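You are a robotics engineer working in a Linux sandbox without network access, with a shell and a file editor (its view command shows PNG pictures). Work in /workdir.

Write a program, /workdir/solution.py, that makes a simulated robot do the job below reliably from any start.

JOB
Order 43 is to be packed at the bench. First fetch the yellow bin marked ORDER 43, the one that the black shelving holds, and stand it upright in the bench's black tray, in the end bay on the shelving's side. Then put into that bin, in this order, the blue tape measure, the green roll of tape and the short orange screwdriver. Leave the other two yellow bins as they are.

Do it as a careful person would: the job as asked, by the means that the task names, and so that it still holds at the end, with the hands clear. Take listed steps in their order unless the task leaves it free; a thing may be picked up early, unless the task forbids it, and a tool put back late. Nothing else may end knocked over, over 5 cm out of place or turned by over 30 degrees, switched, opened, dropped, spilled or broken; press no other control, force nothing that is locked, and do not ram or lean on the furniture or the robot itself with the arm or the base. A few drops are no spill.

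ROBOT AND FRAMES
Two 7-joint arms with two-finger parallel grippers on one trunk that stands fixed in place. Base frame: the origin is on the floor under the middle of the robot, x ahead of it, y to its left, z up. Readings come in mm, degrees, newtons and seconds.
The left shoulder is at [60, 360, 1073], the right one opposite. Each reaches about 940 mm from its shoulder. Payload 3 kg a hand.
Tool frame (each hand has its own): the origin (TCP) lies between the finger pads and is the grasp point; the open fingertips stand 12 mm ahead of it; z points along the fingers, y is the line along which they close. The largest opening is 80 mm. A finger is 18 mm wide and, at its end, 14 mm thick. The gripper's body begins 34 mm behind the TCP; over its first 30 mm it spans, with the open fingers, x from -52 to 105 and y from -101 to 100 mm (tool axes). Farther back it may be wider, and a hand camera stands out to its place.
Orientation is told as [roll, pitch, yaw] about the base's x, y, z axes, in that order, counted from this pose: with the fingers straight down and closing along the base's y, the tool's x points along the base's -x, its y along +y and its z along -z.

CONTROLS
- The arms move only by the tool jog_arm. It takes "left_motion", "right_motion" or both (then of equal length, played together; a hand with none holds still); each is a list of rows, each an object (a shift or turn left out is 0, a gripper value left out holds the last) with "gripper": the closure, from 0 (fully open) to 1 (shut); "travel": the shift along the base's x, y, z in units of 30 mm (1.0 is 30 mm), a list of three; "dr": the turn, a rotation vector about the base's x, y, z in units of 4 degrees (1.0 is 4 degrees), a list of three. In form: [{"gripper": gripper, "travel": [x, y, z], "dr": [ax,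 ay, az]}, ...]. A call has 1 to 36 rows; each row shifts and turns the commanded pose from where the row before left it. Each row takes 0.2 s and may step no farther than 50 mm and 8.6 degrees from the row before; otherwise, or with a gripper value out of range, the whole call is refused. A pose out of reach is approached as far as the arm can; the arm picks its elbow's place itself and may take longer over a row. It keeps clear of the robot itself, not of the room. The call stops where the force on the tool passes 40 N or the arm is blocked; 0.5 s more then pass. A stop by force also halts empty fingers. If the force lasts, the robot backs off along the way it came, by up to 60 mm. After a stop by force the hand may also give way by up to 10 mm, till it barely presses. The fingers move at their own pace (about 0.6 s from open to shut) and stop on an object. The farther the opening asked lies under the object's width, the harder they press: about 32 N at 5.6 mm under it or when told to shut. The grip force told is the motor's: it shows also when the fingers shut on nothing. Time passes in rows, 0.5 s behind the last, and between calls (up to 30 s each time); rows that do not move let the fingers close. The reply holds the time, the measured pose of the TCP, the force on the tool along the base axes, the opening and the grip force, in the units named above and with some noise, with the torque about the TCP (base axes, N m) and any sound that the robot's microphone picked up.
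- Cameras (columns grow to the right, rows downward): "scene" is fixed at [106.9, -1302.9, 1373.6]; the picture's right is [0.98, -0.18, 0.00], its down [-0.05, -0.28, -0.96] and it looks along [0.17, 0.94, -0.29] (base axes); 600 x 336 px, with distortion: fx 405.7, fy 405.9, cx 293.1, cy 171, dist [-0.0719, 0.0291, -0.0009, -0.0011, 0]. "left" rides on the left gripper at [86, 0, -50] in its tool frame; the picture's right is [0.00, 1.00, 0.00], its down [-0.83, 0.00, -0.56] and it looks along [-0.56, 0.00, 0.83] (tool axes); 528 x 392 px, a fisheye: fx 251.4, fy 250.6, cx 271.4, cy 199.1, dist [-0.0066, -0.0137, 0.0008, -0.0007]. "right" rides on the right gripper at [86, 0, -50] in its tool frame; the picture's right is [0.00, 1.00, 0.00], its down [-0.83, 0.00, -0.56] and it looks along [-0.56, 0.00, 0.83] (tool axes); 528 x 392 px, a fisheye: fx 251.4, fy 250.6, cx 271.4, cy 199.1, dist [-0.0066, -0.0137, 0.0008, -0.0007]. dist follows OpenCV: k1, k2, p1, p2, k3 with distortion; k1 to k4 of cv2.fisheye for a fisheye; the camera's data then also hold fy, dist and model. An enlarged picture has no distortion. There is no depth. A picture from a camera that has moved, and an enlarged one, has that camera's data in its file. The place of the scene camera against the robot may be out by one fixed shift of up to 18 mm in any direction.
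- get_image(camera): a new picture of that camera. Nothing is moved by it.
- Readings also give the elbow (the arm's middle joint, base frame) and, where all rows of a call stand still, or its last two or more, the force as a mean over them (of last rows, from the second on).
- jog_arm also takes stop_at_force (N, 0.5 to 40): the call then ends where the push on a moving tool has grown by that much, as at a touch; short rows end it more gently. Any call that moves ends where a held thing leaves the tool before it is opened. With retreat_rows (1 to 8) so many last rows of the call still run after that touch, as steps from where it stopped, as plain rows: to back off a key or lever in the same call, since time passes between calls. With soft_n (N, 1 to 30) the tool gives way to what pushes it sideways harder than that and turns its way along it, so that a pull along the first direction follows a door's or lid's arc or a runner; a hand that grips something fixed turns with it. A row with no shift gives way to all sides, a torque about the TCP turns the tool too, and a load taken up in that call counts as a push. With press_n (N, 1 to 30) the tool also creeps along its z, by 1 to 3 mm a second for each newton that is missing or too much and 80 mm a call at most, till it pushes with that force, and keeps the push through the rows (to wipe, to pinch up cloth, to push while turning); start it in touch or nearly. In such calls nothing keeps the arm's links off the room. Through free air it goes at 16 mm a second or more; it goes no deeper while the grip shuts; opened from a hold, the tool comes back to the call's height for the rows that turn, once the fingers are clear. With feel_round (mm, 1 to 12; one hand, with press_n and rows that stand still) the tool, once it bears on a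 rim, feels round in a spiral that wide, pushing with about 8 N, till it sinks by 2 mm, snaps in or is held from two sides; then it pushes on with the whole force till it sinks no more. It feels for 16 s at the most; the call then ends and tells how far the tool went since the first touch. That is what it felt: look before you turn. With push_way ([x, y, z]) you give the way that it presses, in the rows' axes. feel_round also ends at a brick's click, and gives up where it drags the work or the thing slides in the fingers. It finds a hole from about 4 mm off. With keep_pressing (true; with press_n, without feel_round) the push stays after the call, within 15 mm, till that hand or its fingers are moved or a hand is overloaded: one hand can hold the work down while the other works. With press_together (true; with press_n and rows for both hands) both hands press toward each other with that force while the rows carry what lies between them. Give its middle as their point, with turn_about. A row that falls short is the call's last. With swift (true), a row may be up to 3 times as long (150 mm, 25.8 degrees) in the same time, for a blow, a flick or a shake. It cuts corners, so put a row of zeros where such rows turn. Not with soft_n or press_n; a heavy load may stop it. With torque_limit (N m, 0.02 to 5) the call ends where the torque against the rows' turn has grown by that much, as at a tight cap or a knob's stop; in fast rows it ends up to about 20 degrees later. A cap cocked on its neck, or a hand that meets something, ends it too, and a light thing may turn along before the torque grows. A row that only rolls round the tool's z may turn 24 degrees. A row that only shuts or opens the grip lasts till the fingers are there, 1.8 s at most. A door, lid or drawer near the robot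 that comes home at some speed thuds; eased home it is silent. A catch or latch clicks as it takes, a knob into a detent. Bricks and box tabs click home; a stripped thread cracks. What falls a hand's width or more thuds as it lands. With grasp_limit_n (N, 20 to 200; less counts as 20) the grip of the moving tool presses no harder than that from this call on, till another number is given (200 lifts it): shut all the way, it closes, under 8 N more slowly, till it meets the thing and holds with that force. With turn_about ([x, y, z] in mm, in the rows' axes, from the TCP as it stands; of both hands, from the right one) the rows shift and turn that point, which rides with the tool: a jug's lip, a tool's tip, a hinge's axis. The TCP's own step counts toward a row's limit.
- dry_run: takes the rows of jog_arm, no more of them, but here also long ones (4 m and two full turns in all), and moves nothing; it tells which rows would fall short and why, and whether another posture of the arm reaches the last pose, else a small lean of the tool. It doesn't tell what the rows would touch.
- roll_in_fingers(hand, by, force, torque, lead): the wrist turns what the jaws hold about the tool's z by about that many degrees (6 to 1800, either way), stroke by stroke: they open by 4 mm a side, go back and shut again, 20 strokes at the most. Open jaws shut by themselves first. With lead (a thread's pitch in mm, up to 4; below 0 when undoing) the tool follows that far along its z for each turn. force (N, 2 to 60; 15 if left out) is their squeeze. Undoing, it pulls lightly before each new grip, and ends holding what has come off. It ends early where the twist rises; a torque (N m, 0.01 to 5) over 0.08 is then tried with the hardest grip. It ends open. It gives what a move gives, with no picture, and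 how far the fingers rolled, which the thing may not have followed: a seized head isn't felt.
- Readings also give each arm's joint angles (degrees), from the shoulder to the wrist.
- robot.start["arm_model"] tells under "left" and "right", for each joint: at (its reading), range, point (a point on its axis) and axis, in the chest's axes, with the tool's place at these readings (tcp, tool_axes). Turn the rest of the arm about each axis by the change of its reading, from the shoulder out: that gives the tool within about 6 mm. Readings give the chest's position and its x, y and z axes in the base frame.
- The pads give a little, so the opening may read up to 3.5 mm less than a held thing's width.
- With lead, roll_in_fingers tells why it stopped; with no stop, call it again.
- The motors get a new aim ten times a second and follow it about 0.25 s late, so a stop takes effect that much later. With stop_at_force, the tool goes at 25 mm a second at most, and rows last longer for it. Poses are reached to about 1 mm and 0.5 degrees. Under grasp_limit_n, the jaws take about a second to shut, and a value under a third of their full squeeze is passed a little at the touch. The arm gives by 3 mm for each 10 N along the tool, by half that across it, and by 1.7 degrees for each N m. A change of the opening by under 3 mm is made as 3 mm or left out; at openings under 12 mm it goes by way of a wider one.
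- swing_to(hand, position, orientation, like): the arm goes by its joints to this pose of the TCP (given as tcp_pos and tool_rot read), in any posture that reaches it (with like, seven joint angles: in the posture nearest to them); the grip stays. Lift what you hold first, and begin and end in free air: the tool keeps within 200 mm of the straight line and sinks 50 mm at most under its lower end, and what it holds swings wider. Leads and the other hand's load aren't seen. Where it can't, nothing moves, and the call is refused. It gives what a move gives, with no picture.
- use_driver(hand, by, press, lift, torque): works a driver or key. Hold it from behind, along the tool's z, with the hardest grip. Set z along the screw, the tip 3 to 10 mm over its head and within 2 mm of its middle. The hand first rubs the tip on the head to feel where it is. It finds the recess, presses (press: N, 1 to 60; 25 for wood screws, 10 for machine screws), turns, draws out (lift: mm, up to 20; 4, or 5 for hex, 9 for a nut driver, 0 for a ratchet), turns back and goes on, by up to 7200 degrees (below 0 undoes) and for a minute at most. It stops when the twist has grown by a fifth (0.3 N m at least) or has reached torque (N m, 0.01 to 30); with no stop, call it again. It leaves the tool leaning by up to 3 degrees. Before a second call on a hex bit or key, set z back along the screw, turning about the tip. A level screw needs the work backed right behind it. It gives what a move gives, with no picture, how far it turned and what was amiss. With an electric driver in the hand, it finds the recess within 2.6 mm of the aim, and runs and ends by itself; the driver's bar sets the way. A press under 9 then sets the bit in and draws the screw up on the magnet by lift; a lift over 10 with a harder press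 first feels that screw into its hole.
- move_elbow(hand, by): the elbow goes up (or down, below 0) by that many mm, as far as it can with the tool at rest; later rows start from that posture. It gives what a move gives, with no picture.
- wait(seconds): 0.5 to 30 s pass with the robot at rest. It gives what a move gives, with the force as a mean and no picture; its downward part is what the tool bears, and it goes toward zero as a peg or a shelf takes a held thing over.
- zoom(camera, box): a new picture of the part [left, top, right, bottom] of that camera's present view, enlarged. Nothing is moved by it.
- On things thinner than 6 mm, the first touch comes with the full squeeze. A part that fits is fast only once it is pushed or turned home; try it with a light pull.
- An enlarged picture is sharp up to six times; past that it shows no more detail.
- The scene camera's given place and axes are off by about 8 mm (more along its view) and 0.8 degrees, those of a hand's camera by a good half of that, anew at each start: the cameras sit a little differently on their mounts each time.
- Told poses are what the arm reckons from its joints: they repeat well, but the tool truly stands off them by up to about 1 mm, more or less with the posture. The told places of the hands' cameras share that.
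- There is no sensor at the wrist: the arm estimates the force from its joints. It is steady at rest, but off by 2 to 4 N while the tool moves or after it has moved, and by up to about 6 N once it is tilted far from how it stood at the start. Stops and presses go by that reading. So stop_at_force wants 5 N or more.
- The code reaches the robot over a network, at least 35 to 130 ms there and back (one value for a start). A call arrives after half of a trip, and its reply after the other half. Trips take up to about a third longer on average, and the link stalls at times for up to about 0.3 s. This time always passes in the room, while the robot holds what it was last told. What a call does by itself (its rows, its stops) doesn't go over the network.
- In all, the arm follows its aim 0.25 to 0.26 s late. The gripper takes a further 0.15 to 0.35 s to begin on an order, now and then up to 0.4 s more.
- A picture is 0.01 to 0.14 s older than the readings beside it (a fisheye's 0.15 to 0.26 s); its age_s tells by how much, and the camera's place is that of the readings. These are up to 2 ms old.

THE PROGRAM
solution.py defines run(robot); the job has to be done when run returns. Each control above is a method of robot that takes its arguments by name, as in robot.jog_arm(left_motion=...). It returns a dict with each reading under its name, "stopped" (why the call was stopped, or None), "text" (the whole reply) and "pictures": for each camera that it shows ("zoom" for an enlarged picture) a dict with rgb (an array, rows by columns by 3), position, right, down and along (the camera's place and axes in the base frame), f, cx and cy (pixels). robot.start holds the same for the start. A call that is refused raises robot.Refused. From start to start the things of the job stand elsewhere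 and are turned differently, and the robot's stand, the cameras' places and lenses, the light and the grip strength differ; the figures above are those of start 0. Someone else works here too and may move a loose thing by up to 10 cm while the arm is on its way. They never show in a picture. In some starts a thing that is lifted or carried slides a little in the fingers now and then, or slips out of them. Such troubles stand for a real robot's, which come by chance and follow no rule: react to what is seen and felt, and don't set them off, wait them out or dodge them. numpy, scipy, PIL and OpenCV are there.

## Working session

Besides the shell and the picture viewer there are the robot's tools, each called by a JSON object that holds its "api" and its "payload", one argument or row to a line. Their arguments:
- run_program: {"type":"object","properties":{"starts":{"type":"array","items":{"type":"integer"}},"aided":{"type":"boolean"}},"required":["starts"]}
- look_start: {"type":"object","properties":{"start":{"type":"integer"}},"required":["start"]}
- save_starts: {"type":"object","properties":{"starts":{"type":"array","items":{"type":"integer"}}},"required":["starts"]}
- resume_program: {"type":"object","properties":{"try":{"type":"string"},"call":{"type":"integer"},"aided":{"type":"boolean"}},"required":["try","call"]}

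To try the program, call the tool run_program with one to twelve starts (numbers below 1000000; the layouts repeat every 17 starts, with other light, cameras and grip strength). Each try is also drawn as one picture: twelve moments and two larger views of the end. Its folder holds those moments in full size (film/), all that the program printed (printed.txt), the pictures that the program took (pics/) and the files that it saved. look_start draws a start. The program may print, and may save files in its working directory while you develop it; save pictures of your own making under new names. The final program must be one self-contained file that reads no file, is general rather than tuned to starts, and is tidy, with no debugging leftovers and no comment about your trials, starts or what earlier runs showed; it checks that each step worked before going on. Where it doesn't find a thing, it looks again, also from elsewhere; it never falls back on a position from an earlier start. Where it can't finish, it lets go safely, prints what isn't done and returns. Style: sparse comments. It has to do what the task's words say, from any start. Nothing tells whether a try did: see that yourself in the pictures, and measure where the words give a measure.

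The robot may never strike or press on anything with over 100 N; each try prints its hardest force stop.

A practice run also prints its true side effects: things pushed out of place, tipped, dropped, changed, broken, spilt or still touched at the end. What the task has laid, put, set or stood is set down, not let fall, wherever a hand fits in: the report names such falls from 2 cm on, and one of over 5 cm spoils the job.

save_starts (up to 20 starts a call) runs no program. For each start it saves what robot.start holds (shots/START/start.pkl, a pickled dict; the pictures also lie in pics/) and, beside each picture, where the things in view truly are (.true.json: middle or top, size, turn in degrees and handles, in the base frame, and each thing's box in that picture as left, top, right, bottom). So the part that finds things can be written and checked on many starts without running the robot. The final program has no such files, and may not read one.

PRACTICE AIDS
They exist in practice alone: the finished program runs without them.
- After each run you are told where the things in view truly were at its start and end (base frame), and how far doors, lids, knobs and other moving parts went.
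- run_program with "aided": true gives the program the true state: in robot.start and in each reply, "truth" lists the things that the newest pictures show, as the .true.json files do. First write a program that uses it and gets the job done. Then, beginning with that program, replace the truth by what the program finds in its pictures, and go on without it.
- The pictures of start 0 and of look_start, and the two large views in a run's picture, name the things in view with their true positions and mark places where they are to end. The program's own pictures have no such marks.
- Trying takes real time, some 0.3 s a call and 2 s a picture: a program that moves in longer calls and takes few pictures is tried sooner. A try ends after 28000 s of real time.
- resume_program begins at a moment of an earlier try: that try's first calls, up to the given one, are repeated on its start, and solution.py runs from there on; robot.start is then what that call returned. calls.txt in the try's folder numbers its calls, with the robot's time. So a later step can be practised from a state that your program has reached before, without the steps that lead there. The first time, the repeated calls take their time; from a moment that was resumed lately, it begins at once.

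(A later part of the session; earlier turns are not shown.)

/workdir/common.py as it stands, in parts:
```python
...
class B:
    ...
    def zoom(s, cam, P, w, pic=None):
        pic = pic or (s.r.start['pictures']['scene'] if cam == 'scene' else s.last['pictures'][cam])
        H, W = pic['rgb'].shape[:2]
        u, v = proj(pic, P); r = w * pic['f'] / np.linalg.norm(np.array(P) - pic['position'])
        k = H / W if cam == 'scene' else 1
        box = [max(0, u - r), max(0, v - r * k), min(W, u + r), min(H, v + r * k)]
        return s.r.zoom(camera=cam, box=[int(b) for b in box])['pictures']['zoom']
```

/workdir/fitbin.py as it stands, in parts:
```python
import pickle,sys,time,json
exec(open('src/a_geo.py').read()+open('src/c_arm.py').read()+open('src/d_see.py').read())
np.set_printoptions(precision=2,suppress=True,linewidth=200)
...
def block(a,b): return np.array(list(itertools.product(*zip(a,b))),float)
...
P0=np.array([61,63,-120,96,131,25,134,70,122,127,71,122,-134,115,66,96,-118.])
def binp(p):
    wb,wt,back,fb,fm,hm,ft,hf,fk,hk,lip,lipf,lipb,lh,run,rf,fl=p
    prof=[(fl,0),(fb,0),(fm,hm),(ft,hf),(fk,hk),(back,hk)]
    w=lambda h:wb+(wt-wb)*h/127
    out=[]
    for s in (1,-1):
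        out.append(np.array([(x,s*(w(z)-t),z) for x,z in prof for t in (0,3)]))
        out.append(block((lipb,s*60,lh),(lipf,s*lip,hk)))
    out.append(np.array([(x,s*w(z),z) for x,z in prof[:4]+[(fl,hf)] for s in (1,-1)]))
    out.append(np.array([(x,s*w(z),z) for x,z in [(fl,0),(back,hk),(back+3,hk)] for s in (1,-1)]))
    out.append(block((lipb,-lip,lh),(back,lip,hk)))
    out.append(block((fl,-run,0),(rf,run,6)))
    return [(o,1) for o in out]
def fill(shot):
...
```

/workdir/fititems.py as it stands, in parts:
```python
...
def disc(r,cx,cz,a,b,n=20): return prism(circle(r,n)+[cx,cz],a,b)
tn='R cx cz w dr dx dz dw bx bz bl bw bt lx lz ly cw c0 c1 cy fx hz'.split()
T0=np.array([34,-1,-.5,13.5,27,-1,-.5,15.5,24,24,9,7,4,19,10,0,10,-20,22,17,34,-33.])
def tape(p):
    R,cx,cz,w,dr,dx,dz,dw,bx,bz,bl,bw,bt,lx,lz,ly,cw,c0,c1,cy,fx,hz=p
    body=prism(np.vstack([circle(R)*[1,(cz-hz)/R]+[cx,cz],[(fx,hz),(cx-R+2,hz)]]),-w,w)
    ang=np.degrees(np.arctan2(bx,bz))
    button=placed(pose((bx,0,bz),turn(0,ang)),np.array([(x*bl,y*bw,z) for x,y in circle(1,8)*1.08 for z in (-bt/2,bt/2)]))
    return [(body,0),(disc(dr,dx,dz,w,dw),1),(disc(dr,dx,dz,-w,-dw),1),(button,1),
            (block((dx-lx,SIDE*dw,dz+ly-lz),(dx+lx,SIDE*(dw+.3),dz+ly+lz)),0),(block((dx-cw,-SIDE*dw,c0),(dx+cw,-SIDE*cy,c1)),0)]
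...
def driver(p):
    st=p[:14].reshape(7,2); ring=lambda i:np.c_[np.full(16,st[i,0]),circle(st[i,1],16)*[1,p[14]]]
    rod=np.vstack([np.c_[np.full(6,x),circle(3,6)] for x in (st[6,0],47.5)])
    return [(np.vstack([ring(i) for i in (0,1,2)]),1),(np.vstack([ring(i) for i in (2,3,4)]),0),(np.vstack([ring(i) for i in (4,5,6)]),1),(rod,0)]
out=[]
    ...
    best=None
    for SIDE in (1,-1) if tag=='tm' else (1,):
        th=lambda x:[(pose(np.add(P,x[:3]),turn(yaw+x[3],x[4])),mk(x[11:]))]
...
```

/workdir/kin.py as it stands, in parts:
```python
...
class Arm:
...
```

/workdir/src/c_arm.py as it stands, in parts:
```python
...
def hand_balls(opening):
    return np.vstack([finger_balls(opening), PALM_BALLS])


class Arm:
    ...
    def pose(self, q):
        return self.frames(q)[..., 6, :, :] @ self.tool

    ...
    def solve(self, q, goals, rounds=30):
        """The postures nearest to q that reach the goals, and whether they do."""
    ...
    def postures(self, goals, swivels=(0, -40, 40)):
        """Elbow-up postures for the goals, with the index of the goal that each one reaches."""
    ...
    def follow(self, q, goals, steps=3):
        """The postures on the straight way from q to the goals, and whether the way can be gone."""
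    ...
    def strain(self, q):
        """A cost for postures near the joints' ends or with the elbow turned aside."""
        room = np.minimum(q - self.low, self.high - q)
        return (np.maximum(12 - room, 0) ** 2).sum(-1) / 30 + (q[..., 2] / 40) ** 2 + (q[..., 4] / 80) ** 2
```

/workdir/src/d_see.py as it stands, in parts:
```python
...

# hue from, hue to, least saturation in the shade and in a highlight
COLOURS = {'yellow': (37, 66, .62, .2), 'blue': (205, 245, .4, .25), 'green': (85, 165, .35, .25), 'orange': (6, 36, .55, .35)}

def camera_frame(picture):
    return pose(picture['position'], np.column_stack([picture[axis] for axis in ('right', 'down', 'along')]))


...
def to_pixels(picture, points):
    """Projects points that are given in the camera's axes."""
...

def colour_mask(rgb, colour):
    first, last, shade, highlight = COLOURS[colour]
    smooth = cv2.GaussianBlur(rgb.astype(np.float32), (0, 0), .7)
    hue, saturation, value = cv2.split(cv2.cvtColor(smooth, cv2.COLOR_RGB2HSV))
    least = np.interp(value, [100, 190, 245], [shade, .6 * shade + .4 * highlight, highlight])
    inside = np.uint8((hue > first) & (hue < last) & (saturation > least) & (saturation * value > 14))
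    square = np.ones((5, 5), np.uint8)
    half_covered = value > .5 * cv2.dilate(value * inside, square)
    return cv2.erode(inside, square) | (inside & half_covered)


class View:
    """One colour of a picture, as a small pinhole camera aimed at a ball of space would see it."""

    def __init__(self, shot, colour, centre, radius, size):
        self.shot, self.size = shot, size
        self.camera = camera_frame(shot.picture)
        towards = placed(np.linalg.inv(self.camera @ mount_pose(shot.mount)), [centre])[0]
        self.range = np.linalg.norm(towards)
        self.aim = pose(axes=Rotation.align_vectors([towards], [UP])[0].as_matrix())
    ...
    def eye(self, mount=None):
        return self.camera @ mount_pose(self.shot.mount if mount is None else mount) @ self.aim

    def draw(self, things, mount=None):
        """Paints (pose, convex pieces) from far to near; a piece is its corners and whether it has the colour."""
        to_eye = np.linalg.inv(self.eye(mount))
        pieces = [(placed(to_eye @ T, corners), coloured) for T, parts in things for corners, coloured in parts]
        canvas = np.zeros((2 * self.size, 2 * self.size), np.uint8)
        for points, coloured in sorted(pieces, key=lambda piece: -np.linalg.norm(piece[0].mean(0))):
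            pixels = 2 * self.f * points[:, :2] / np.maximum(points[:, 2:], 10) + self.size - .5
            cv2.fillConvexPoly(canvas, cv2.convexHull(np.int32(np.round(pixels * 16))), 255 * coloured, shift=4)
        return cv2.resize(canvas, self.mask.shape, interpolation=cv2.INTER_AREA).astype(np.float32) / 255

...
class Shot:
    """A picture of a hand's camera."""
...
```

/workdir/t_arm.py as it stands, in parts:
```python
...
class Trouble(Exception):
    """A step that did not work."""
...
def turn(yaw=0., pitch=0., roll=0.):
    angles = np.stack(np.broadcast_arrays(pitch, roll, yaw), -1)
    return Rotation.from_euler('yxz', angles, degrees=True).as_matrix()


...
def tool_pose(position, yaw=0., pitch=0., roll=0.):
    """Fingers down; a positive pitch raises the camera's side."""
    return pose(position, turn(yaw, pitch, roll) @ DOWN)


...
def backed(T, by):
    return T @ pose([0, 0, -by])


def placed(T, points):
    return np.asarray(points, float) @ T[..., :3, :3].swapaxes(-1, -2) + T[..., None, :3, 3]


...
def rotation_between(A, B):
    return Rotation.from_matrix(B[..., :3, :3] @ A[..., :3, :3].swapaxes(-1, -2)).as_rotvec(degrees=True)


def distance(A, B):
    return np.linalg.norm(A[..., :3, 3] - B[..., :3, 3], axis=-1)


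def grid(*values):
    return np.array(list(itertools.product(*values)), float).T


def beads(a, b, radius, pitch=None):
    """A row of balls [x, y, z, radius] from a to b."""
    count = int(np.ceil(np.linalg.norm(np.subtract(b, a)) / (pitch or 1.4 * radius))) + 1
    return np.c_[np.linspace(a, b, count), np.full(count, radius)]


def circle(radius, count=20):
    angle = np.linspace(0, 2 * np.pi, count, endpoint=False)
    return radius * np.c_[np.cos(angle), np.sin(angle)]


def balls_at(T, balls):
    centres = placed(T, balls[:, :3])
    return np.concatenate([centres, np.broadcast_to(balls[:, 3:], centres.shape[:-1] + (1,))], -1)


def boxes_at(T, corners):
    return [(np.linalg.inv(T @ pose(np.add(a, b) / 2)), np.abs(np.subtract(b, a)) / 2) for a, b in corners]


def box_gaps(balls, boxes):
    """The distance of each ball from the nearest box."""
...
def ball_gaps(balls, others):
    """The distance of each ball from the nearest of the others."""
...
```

View /workdir/pics/a.png

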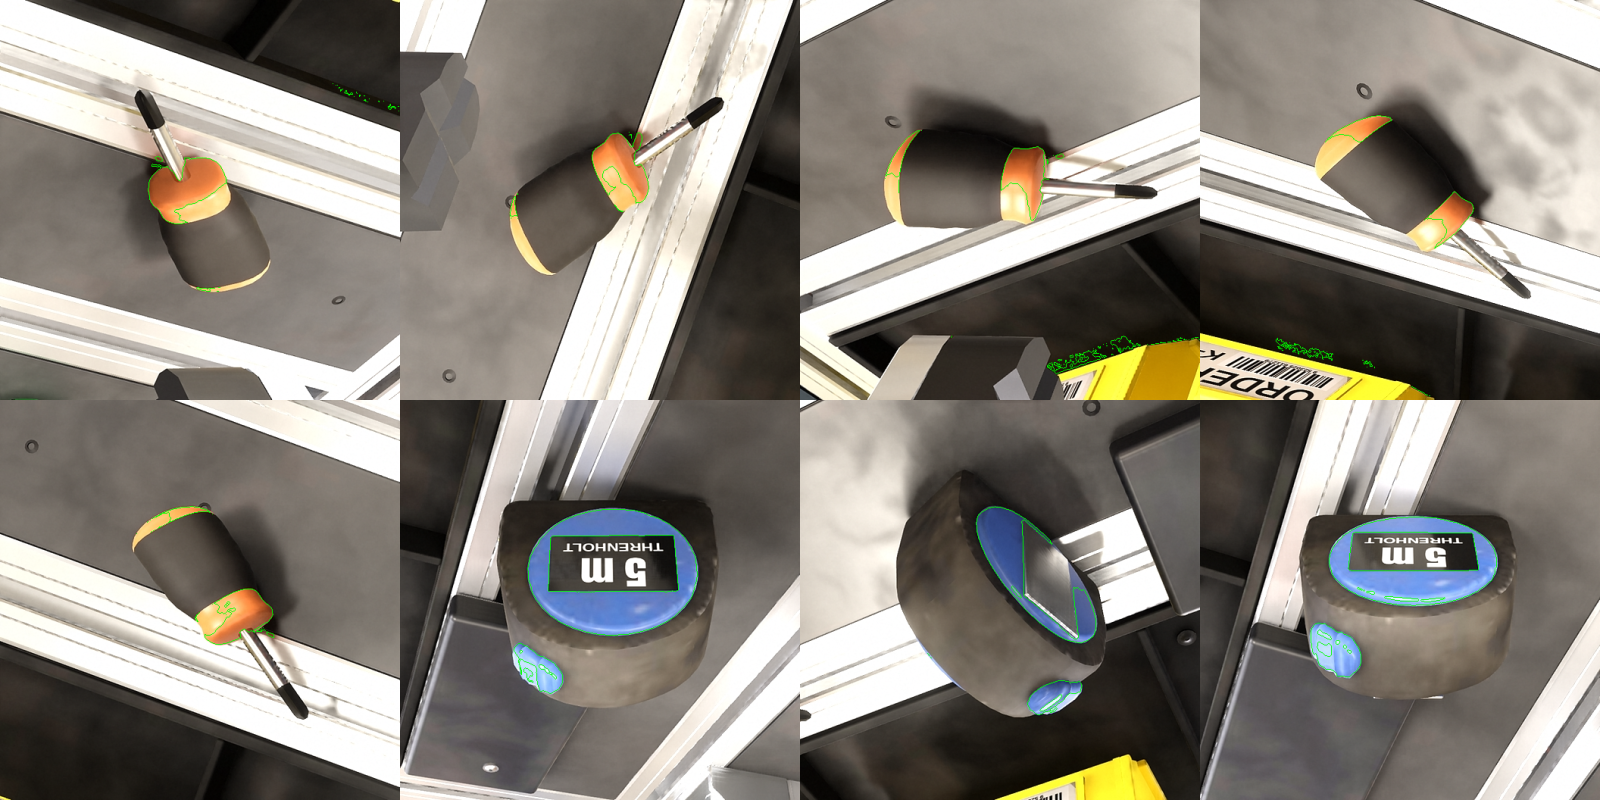

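```bash
cd /workdir; python3 - <<'E'
s=open('src/d_see.py').read()
a=s.index("# hue from"); b=s.index("def camera_frame")
s=s[:a]+'''# hue from, hue to, the same where the picture is overexposed, least saturation in shade and in light, least chroma
COLOURS = {'yellow': (37, 66, 66, .62, .2, 16), 'blue': (205, 245, 245, .38, .18, 14),
           'green': (85, 165, 165, .35, .2, 14), 'orange': (6, 35, 46, .55, .3, 35)}


'''+s[b:]
a=s.index("def colour_mask"); b=s.index("class View")
s=s[:a]+'''def colour_mask(rgb, colour):
    first, last, last_bright, shade, light, chroma = COLOURS[colour]
    smooth = cv2.GaussianBlur(rgb.astype(np.float32), (0, 0), .7)
    hue, saturation, value = cv2.split(cv2.cvtColor(smooth, cv2.COLOR_RGB2HSV))
    last = np.interp(value, [240, 252], [last, last_bright])
    least = np.interp(value, [100, 190, 245], [shade, .6 * shade + .4 * light, light])
    inside = np.uint8((hue > first) & (hue < last) & (saturation > least) & (saturation * value > chroma))
    square = np.ones((5, 5), np.uint8)
    half_covered = value > .5 * cv2.dilate(value * inside, square)
    return cv2.erode(inside, square) | (inside & half_covered)


'''+s[b:]
a=s.index("    def draw("); b=s.index("        return cv2.resize(canvas")
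s=s[:a]+'''    def draw(self, things, mount=None):
        """Paints (pose, pieces) from far to near."""
        to_eye = np.linalg.inv(self.eye(mount))
        pieces = [(placed(to_eye @ T, points), coloured) for T, parts in things for points, coloured in parts]
        canvas = np.zeros((2 * self.size, 2 * self.size), np.uint8)
        for points, coloured in sorted(pieces, key=lambda part: -part[0][0] @ part[0][0]):
            pixels = 2 * self.f * points[1:, :2] / np.maximum(points[1:, 2:], 10) + self.size - .5
            cv2.fillConvexPoly(canvas, cv2.convexHull(np.int32(np.round(pixels * 16))), 255 * coloured, shift=4)
'''+s[b:]
open('src/d_see.py','w').write(s)
s=open('fitbin.py').read()
s=s.replace("return [(o,1) for o in out]","return [piece(o) for o in out]").replace("def binp(p):","def piece(c,col=1,anchor=(0,0,0)): return np.vstack([anchor,c]),col\ndef binp(p):")
open('fitbin.py','w').write(s)
s=open('fititems.py').read()
a=s.index("    return [(body,0)"); b=s.index("sn=")
s=s[:a]+'''    return [piece(body,0),piece(disc(dr,dx,dz,w,dw),1,(0,2*w,0)),piece(disc(dr,dx,dz,-w,-dw),1,(0,-2*w,0)),piece(button,1,(bx,0,bz)),
            piece(block((dx-lx,SIDE*dw,dz+ly-lz),(dx+lx,SIDE*(dw+.3),dz+ly+lz)),0,(0,SIDE*(2*w+1),0)),piece(block((dx-cw,-SIDE*dw,c0),(dx+cw,-SIDE*cy,c1)),0,(0,-SIDE*(2*w+1),0))]
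'''+s[b:]
a=s.index("    return [(np.vstack([ring"); b=s.index("out=[]")
s=s[:a]+'''    return [piece(np.vstack([ring(i) for i in (0,1,2)]),1,(-68,0,0)),piece(np.vstack([ring(i) for i in (2,3,4)]),0,(-10,0,0)),piece(np.vstack([ring(i) for i in (4,5,6)]),1,(-2,0,0)),piece(rod,0,(10,0,0))]
'''+s[b:]
s=s.replace("for SIDE in (1,-1) if tag=='tm' else (1,)","for SIDE in (-1,)")
s=s.replace("T0=np.array([34,-1,-.5,13.5,27,-1,-.5,15.5,24,24,9,7,4,19,10,0,10,-20,22,17,34,-33.])","T0=np.array([34,-1,-.5,14,26.5,-1,2,16.5,22,27,9,7.5,3,19,10,0,10,-18,24,18,34,-33.])")
open('fititems.py','w').write(s)
E
python3 fititems.py
```

```text
tm -1 1808.8826 [-0.71  1.4  -0.09 -0.03  0.07  0.33 -0.32  1.5   0.12 -0.08 -0.23]
{'R': 34.2, 'cx': -0.5, 'cz': -0.5, 'w': 15.7, 'dr': 26.0, 'dx': -1.6, 'dz': 1.2, 'dw': 18.3, 'bx': 21.4, 'bz': 27.3, 'bl': 9.1, 'bw': 7.5, 'bt': 2.4, 'lx': 19.2, 'lz': 11.3, 'ly': -1.2, 'cw': 10.4, 'c0': -18.3, 'c1': 25.6, 'cy': 19.7, 'fx': 34.0, 'hz': -32.1} -32.11152865657074
sd -1 1318.4911 [ 0.04 -0.1  -1.   -0.08  5.26  1.57  0.4   0.65  0.   -0.38  0.04]
{'x0': -45.5, 'r0': 8.9, 'x1': -42.7, 'r1': 14.4, 'x2': -38.1, 'r2': 17.6, 'x3': -25.0, 'r3': 17.5, 'x4': -6.3, 'r4': 12.8, 'x5': 0.6, 'r5': 13.8, 'x6': 4.3, 'r6': 13.2, 'flat': 0.9} 0.9027249252670879
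```

View /workdir/pics/a.png

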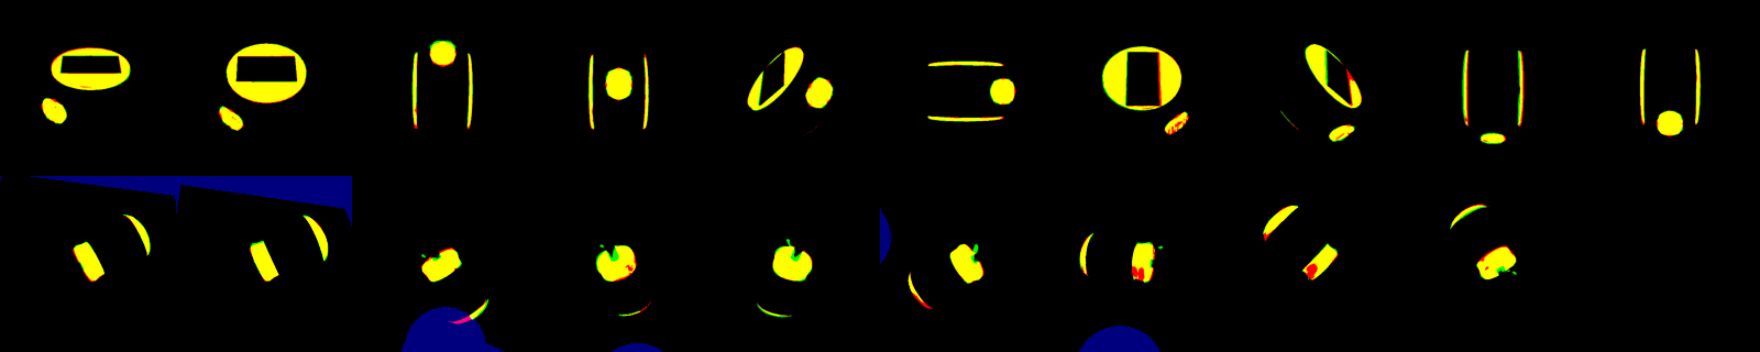

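```bash
cd /workdir/src; cat > b_things.py <<'E'
# ---------------------------------------------------------------- the things

@dataclass(eq=False)
class Thing:
    name: str
    colour: str
    radius: float
    pieces: list        # convex parts as a camera sees them
    balls: np.ndarray   # its bulk
    rests: list         # per way of lying: its pose over a spot, and its holds
    slot: float = 0.    # where along the bin it is to go


def piece(corners, coloured=True, anchor=(0, 0, 0)):
    """A convex part; the part with the nearer anchor hides the other."""
    return np.vstack([anchor, corners]), coloured


def block(a, b):
    return grid(*zip(a, b)).T


def prism(outline, y0, y1):
    return np.array([(x, y, z) for x, z in outline for y in (y0, y1)], float)


def lathe(*rings):
    return np.vstack([np.c_[np.full(16, x), circle(radius, 16) * [1, .9]] for x, radius in rings])


def puck(radius, z0, z1):
    return np.array([(x, y, z) for x, y in circle(radius, 28) for z in (z0, z1)])


def bin_pieces():
    side = [(-118, 0), (94, 0), (125, 25), (134.5, 69), (117.5, 126), (-116, 126)]
    half = [62.5 + z / 31 for _, z in side]
    parts = [[(x, sign * y, z) for (x, z), y in zip(side[:4], half) for sign in (1, -1)],
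             [(x, sign * y, z) for (x, z), y in ((side[0], half[0]), (side[5], half[5])) for sign in (1, -1)],
             block((-134.5, -70.5, 116), (-116, 70.5, 126)), block((-118, -66.5, 0), (92, 66.5, 6))]
    for sign in (1, -1):
        parts.append([(x, sign * (y - inset), z) for (x, z), y in zip(side, half) for inset in (0, 3)])
        parts.append(block((-134.5, sign * 60, 116), (117.5, sign * 70.5, 126)))
    return [piece(part) for part in parts]


def tape_measure_pieces():
    disc = circle(26) + [-1.5, 1]
    button = placed(pose((21.4, 0, 27.3), turn(0, 38)), puck(1, -1.2, 1.2) * [9.2, 7.8, 1])
    return [piece(prism([*circle(34) * [1, .94] - .5, (34, -32), (-33, -32)], -15.7, 15.7), False),
            piece(prism(disc, 15.7, 18.3), True, (0, 31, 0)), piece(prism(disc, -15.7, -18.3), True, (0, -31, 0)),
            piece(block((-21, -18.3, -11), (17.5, -18.6, 11)), False, (0, -33, 0)),
            piece(block((-12, 18.3, -18), (9, 19.7, 25.5)), False, (0, 33, 0)), piece(button, True, (21, 0, 27))]


def screwdriver_pieces():
    cap, neck = (-38, 17.6), (-6.3, 12.8)
    return [piece(lathe((-45.5, 9), (-42.7, 14.4), cap), True, (-68, 0, 0)),
            piece(lathe(cap, (-25, 17.5), neck), False, (-10, 0, 0)),
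            piece(lathe(neck, (.6, 13.8), (4.3, 13.2)), True, (-2, 0, 0)),
            piece(lathe((4.3, 3), (47.5, 3)), False, (10, 0, 0))]


# A hold: x, height and yaw of the tool over the spot, the width gripped, a cost, and whether it suits the bin.
FLAT_HOLDS = [(0, 19, yaw, 67 if yaw % 180 == 0 else 71, yaw % 180 / 30, True) for yaw in (0, 90, 180, 270)]
TAPE_MEASURE = Thing(
    'tape measure', 'blue', 52, tape_measure_pieces(),
    np.array([(x, 0, z, 16) for x, z in circle(18, 10)] + [(x, 0, -22, 11) for x in (-24, 0, 24)]),
    [(pose((0, 0, 33.3)), [(x, 52, yaw, 32, abs(x) / 3, x == 0) for x in (0, -12, 12) for yaw in (0, 180)]
      + [(0, 36, yaw, 70, 14, False) for yaw in (90, 270)]),
     (pose((0, 0, 16), turn(0, 0, 90)), FLAT_HOLDS), (pose((0, 0, 16), turn(0, 0, -90)), FLAT_HOLDS)], slot=75)
ROLL = Thing(
    'roll of tape', 'green', 34, [piece(puck(31, -9.5, 9.5)), piece(puck(18, 9.5, 9.6), False, (0, 0, 1))],
    np.array([(x, y, 0, 9.5) for x, y in circle(21.5, 16)]),
    [(pose((0, 0, 9.5)), [(0, 19, yaw, 62, 0, True) for yaw in range(0, 360, 10)])], slot=-9)
SCREWDRIVER = Thing(
    'screwdriver', 'orange', 52, screwdriver_pieces(),
    np.vstack([[(-30, 0, 0, 17), (-22, 0, 0, 17), (-12, 0, 0, 14), (-4, 0, 0, 12)], beads((10, 0, -1), (44, 0, -4), 3.5)]),
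    [(pose((0, 0, 15.5), turn(0, 5)), [(x, 19, yaw, width, cost, yaw == 0 and cost == 0) for yaw in (0, 180)
                                       for x, width, cost in ((-26, 35, 0), (-15, 32, 4), (-2, 27, 9))])], slot=-9)
ITEMS = (TAPE_MEASURE, ROLL, SCREWDRIVER)

# The bin's x points to its low front; its origin lies under its middle.
BIN = Thing('bin', 'yellow', 165, bin_pieces(),
            np.array([(x, y, z, 14) for x, y, z in grid(np.linspace(-104, 120, 5), (-57, 57), (14, 64, 113)).T]),
            [(pose(), [])])
BIN_OUTLINE = [((-134.5, -71, 0), (134.5, 71, 127))]
BIN_WALLS = [((-134, -71, 0), (-118, 71, 127)), ((128, -71, 0), (134, 71, 70)), ((108, -71, 0), (134, 71, 20))] + [
    ((-134, sign * inner, 0), (front, sign * 71, top))
    for sign in (1, -1) for inner, front, top in ((59, 134, 60), (61, 130, 120), (68, 122, 127))]
BIN_FLOOR, BIN_TOP = 4., 127.
BIN_LIP = np.array([-126.5, 0, 118])

# The fixed furniture, from the floor under the middle of the end bay.
TOPS = [((-230, -135, 700), (520, 1100, TRAY)), ((167, -135, 700), (520, 1100, DECK)),
        ((-230, 430, 700), (520, 1100, DECK)), ((-230, -135, 700), (520, -85, DECK)),
        ((-230, -135, 700), (-166, 1100, DECK)), ((-755, -900, 940), (125, -430, SHELF))]
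FITTINGS = [((395, -130, DECK), (490, 45, 1185)), ((350, -115, DECK), (400, -35, 1000)),
            ((310, -85, DECK), (360, -35, 880)), ((168, -66, DECK), (243, 70, 836)),
            ((-160, 690, DECK), (250, 1100, 930)), ((-755, -900, 1391), (125, -430, 1450)),
            ((80, -475, 0), (125, -430, 1450)), ((-755, -475, 0), (-710, -430, 1450))]


E
cat > e_rig.py <<'E'
# ---------------------------------------------------------------- the robot

class Rig:
    """The robot's controls, in poses."""

    def __init__(self, robot):
        self.robot, self.state = robot, robot.start
        self.arms = {hand: Arm(robot.start, hand) for hand in OTHER}
        self.lenses = {hand: robot.start['pictures'][hand] for hand in OTHER}
        self.cameras = {hand: np.linalg.inv(self.tool(hand)) @ camera_frame(self.lenses[hand]) for hand in OTHER}
        self.mounts = {hand: np.zeros(6) for hand in OTHER}

    def joints(self, hand):
        return np.array(self.state[f'{hand}_joint angles'])

    def tool(self, hand):
        axes = Rotation.from_euler('xyz', self.state[f'{hand}_tool_rot'], degrees=True).as_matrix()
        return pose(self.state[f'{hand}_tcp_pos'], axes @ DOWN)

    def opening(self, hand):
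        return self.state[f'{hand}_grip_width']

    def play(self, hand, rows, **options):
        for first in range(0, len(rows), 36):
            self.state = self.robot.jog_arm(**{f'{hand}_motion': rows[first:first + 36]}, **options)
            if self.state['stopped']:
                return False
        return True

    def jog(self, hand, goal, step=20., touch=None):
        """Goes straight to the goal; False if it was stopped on the way."""
        now = self.tool(hand)
        shift, swing = (goal - now)[:3, 3], rotation_between(now, goal)
        count = int(np.ceil(max(np.linalg.norm(shift) / step, np.linalg.norm(swing) / 4, 1)))
        row = {'travel': (shift / count / 30).tolist(), 'dr': (swing / count / 4).tolist()}
        return self.play(hand, [row] * count, **({'stop_at_force': touch} if touch else {}))

    def swing(self, hand, q):
        goal = self.arms[hand].pose(q)
        angles = Rotation.from_matrix(goal[:3, :3] @ DOWN).as_euler('xyz', degrees=True)
        try:
            self.state = self.robot.swing_to(hand=hand, position=goal[:3, 3].tolist(),
                                             orientation=angles.tolist(), like=q.tolist())
        except self.robot.Refused:
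            self.jog(hand, goal)
        return not self.state['stopped'] and distance(self.tool(hand), goal) < 10

    def grip(self, hand, opening):
        self.play(hand, [{'gripper': float(np.clip(1 - opening / 80, 0, 1))}] * 3)

    def shot(self, hand, centre=None, radius=None):
        """A picture; enlarged about the given ball of space if the camera has that in view."""
        box = None
        if centre is not None:
            towards = placed(np.linalg.inv(self.tool(hand) @ self.cameras[hand]), [centre])[0]
            middle = np.array(to_pixels(self.lenses[hand], towards))
            reach = max(44., self.lenses[hand]['f'] * np.arctan2(radius, np.linalg.norm(towards)))
            if towards[2] > .7 * np.linalg.norm(towards) and reach < 150:
                limit = self.lenses[hand]['rgb'].shape[1::-1]
                box = np.clip([middle - reach, middle + reach], 0, limit).astype(int).ravel().tolist()
        self.state = self.robot.zoom(camera=hand, box=box) if box else self.robot.get_image(camera=hand)
        picture = self.state['pictures']['zoom' if box else hand]
        return Shot(picture, self.tool(hand), self.opening(hand), self.mounts[hand])


E
cat > f_plan.py <<'E'
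# ---------------------------------------------------------------- the workplace and the ways through it

@dataclass
class Pick:
    hand: str
    hover: np.ndarray   # the posture from which the fingers go in
    grasp: np.ndarray   # the tool's pose
    held: np.ndarray    # the thing's pose in the shut fingers
    width: float
    direct: bool
    cost: float


class Cell:
    """What is known of the workplace, and plans for it."""

    def __init__(self, rig):
        self.rig = rig
        self.bay = None
        self.other_bins = []
        self.lying = {}     # thing: (spot, index of its rest)

    def pose_of(self, thing):
        spot, rest = self.lying[thing]
        return spot @ thing.rests[rest][0]

    def in_bay_axes(self, T):
        return np.linalg.inv(self.bay) @ T

    def obstacles(self, hand, skip):
        rig, other = self.rig, OTHER[hand]
        boxes = [box for T in self.other_bins for box in boxes_at(T, BIN_OUTLINE)]
        if self.bay is not None:
            boxes += boxes_at(self.bay, FITTINGS)
        if BIN in self.lying and skip is not BIN:
            boxes += boxes_at(self.pose_of(BIN), BIN_WALLS)
        wrist = balls_at(rig.tool(other), beads((0, -70, -50), (0, 70, -50), 70))
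        balls = [np.vstack([rig.arms[other].balls(rig.joints(other)), wrist]) + [0, 0, 0, 25]]
        balls += [balls_at(self.pose_of(item), item.balls) for item in ITEMS if item in self.lying and item is not skip]
        return boxes, np.vstack(balls)

    def gaps(self, hand, balls, skip=None):
        """How far the balls are from the things around and from the tops below."""
        boxes, others = self.obstacles(hand, skip)
        tops = [] if self.bay is None else boxes_at(self.bay, TOPS)
        return np.minimum(box_gaps(balls, boxes), ball_gaps(balls, others)).min(-1), box_gaps(balls, tops).min(-1)

    def room(self, hand, q, tool_balls, skip=None):
        arm = self.rig.arms[hand]
        links, tool = arm.balls(q), balls_at(arm.pose(q), tool_balls)
        around, below = self.gaps(hand, np.concatenate([links[..., 3:, :] + [0, 0, 0, 10], tool], -2), skip)
        own = ball_gaps(tool, beads(arm.shoulder - [0, 0, 300], arm.shoulder, 90)).min(-1)
        return np.minimum(around, own), below

    def way(self, hand, goal, tool_balls, skip=None):
        """Postures that lead to the goal, as directly as the room allows."""
        arm, start = self.rig.arms[hand], self.rig.joints(hand)
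        ends = arm.pose(np.array([start, goal]))
        wanted = min(30., .8 * np.min(self.room(hand, np.array([start, goal]), tool_balls, skip)) - 1)
        legs = int(np.ceil(max(np.abs(goal - start).max() / 70, distance(*ends) / 250, .1)))
        line = np.linspace(start, goal, legs + 1)
        best = -np.inf, None
        for lift, pull in sorted(itertools.product((0, 50, 100, 170, 250, 350), (0, 70, 150)), key=sum):
            vias = arm.pose(line)
            places = np.linspace(*ends[:, :3, 3], legs + 1)
            inward = (arm.shoulder + [300, 0, 0] - places) * [1, 1, 0]
            places += pull * inward / np.maximum(np.linalg.norm(inward, axis=1, keepdims=True), 150)
            places[:, 2] = np.maximum(places[:, 2], ends[:, 2, 3].min() + lift)
            vias[:, :3, 3] = places
            way = np.vstack([start, arm.solve(line, vias, 12)[0], goal])
            way = way[np.r_[True, np.abs(np.diff(way[:-1], axis=0)).max(1) > 3, True]]
            if len(way) > 2 and np.abs(way[-1] - way[-2]).max() < 3:
                way = np.delete(way, -2, 0)
            dense = np.vstack([np.linspace(a, b, int(np.abs(b - a).max() / 2.5) + 3) for a, b in zip(way, way[1:])])
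            room = np.min(self.room(hand, dense, tool_balls, skip))
            if room > best[0]:
                best = room, way[1:]
            if room >= wanted:
                break
        if best[0] < min(wanted, 6.):
            raise Trouble(f'no free way for the {hand} arm')
        return best[1]

    def posture(self, hand, goals, tool_balls, costs=0., skip=None, least=25.):
        """The best free posture for any of the goals."""
        arm = self.rig.arms[hand]
        q, index = arm.postures(goals)
        if len(q):
            room = np.minimum(*self.room(hand, q, tool_balls, skip))
            cost = (np.broadcast_to(costs, len(goals))[index] + arm.strain(q) + np.maximum(least + 25 - room, 0) / 10
                    + np.abs(q - self.rig.joints(hand)).max(1) / 100 + 1e3 * (room < least))
            if cost.min() < 1e3:
                return q[cost.argmin()]
        raise Trouble(f'no free posture for the {hand} arm')

    def outlook(self, hand, point, yaws, pitches, distances, opening=80):
        """A posture in which the camera looks at the point; earlier values are preferred."""
        yaw, pitch, away = grid(yaws, pitches, distances)
        camera = self.rig.cameras[hand]
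        goals = tool_pose((0, 0, 0), yaw, pitch)
        goals[:, :3, 3] = point - placed(goals, (camera[:3, 3] + away[:, None] * camera[:3, 2])[:, None])[:, 0]
        order = grid(*(range(len(values)) for values in (yaws, pitches, distances))).sum(0)
        return self.posture(hand, goals, hand_balls(opening), order)

    def approaches(self, hand, grasps, costs, tool_balls, skip, back):
        """The cheapest grasp that the arm can go straight into: its index, the posture before it, its cost."""
        arm, best = self.rig.arms[hand], (None, None, np.inf)
        order = np.argsort(costs)
        for chunk in np.array_split(order, len(order) // 100 + 1):
            if not len(chunk) or costs[chunk[0]] > best[2]:
                break
            q, index = arm.postures(grasps[chunk])
            if not len(q):
                continue
            index = chunk[index]
            way, good = arm.follow(q, backed(grasps[index], back))
            around, below = np.min(self.room(hand, way, tool_balls, skip), -1)
            stay = np.abs(way[:, -1] - self.rig.joints(hand)).max(1)
            cost = (costs[index] + arm.strain(way).max(1) + np.maximum(25 - around, 0) ** 2 / 40
                    + np.minimum(stay, 30) / 15 + stay / 200)
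            cost[~good | (around < 4) | (below < 2)] = np.inf
            if cost.min() < best[2]:
                best = index[cost.argmin()], way[cost.argmin(), -1], cost.min()
        return best

    def pick(self, hand, item, direct):
        """The best way for this hand to take the item: fit for the bin if direct, else any."""
        spot, rest = self.lying[item]
        T, holds = self.pose_of(item), np.array(item.rests[rest][1], float)
        holds = holds[holds[:, 5] > 0] if direct else holds
        skews = [0] if direct or item is ROLL else np.arange(-50, 51, 10)
        pitches = np.arange(*DIRECT_PITCH[item], 5) if direct else np.arange(-20, 51, 10)
        which, skew, pitch, roll = grid(range(len(holds)), skews, pitches, [0] if direct else [0, -8, 8])
        x, height, yaw, width, cost, _ = holds[which.astype(int)].T
        places = np.c_[x, 0 * x, height + np.abs(roll) / 2]
        grasps = spot @ tool_pose(places, yaw + skew, pitch, roll)
        slack = ball_gaps(balls_at(backed(grasps, 0), hand_balls(80)), balls_at(T, item.balls)).min(-1)
        around, below = self.gaps(hand, balls_at(grasps, hand_balls(80)), item)
        cost = cost + (skew / 12) ** 2 + np.abs(roll) / 2 + ((pitch - BEST_PITCH[item]) / 18) ** 2 + np.maximum(8 - slack, 0)
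        usable = np.flatnonzero((slack > 2.5) & (around > 4) & (below > 2))
        index, hover, total = self.approaches(hand, grasps[usable], cost[usable], hand_balls(80), item, HOVER)
        if index is None:
            return None
        k = usable[index]
        square = spot @ tool_pose(places[k], yaw[k], pitch[k], roll[k])
        return Pick(hand, hover, grasps[k], np.linalg.inv(square) @ T, width[k], direct, total)

    def best_pick(self, item):
        direct = self.pick('right', item, True)
        if direct and direct.cost < 14:
            return direct
        picks = [pick for pick in (self.pick(hand, item, False) for hand in OTHER) if pick]
        if direct and not any(pick.cost < direct.cost - 6 for pick in picks):
            return direct
        if not picks:
            raise Trouble(f'the {item.name} lies where no hand can take it')
        return min(picks, key=lambda pick: pick.cost)

    def handover(self, item, pick):
        """Where on the deck to set the held item so that the right hand can take it for the bin."""
        spot, rest = self.lying[item]
        grasp = self.pose_of(item) @ np.linalg.inv(pick.held)
        x, y, spin = grid((270, 310, 350), np.arange(150, 400, 40), np.arange(-180, 180, 30))
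        spots = pose(placed(self.bay, np.c_[x, y, np.full(len(x), DECK)]), turn(spin) @ spot[:3, :3])
        goals = spots @ np.linalg.inv(spot) @ grasp
        around = self.gaps(pick.hand, balls_at(goals, np.vstack([hand_balls(80), balls_at(pick.held, item.balls)])), item)[0]
        cost = np.abs(spin) / 60 + distance(spots, spot) / 150 + np.maximum(45 - around, 0) / 4
        tried = 0
        try:
            for k in np.argsort(cost):
                index, hover, total = self.approaches(pick.hand, goals[k:k + 1], cost[k:k + 1], hand_balls(80), item, HOVER)
                if index is None or total > cost[k] + 6 + tried / 10:
                    continue
                self.lying[item] = spots[k], rest
                onward = self.pick('right', item, True)
                if onward and onward.cost < 7 + tried / 5:
                    return goals[k], hover, spots[k]
                tried += 1
        finally:
            self.lying[item] = spot, rest
        raise Trouble(f'no place to hand the {item.name} over')

    def drop(self, item, held, width):
        """The lowest pose of the tool in the bin, and how far above that the item is expected to touch."""
        T = self.pose_of(BIN)
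        side = np.sign(T[1, 1])
        pitch, aside, height = grid(np.arange(0, 31, 5), np.arange(-4, 31, 2), np.arange(40, 76, 2))
        goals = T @ tool_pose(np.c_[np.full(len(pitch), item.slot), -side * aside, height], 90 * side, pitch)
        walls = boxes_at(T, BIN_WALLS)
        balls = balls_at(goals @ held, item.balls)
        gap = (balls[..., 2] - balls[..., 3]).min(-1) - T[2, 3] - BIN_FLOOR
        room = np.minimum(box_gaps(balls_at(goals, hand_balls(min(width + 12, 80))), walls).min(-1), box_gaps(balls, walls).min(-1))
        lean = np.degrees(np.arccos(np.abs((goals @ held)[:, 2, :3]).max(-1).clip(0, 1)))
        cost = np.abs(gap + 6) / 2 + np.maximum(9 - room, 0) ** 2 / 4 + 1e3 * (room < 2)
        if item is TAPE_MEASURE:
            cost += lean / 2
        best = cost.argmin()
        if cost[best] >= 1e3:
            raise Trouble(f'the {item.name} does not fit into the bin as it is held')
        return goals[best], -gap[best]


HOVER = 90.
BEST_PITCH = {TAPE_MEASURE: 15, ROLL: 5, SCREWDRIVER: 5}
DIRECT_PITCH = {TAPE_MEASURE: (5, 26), ROLL: (-15, 36), SCREWDRIVER: (-15, 26)}


E
```

```text
(no output)
```

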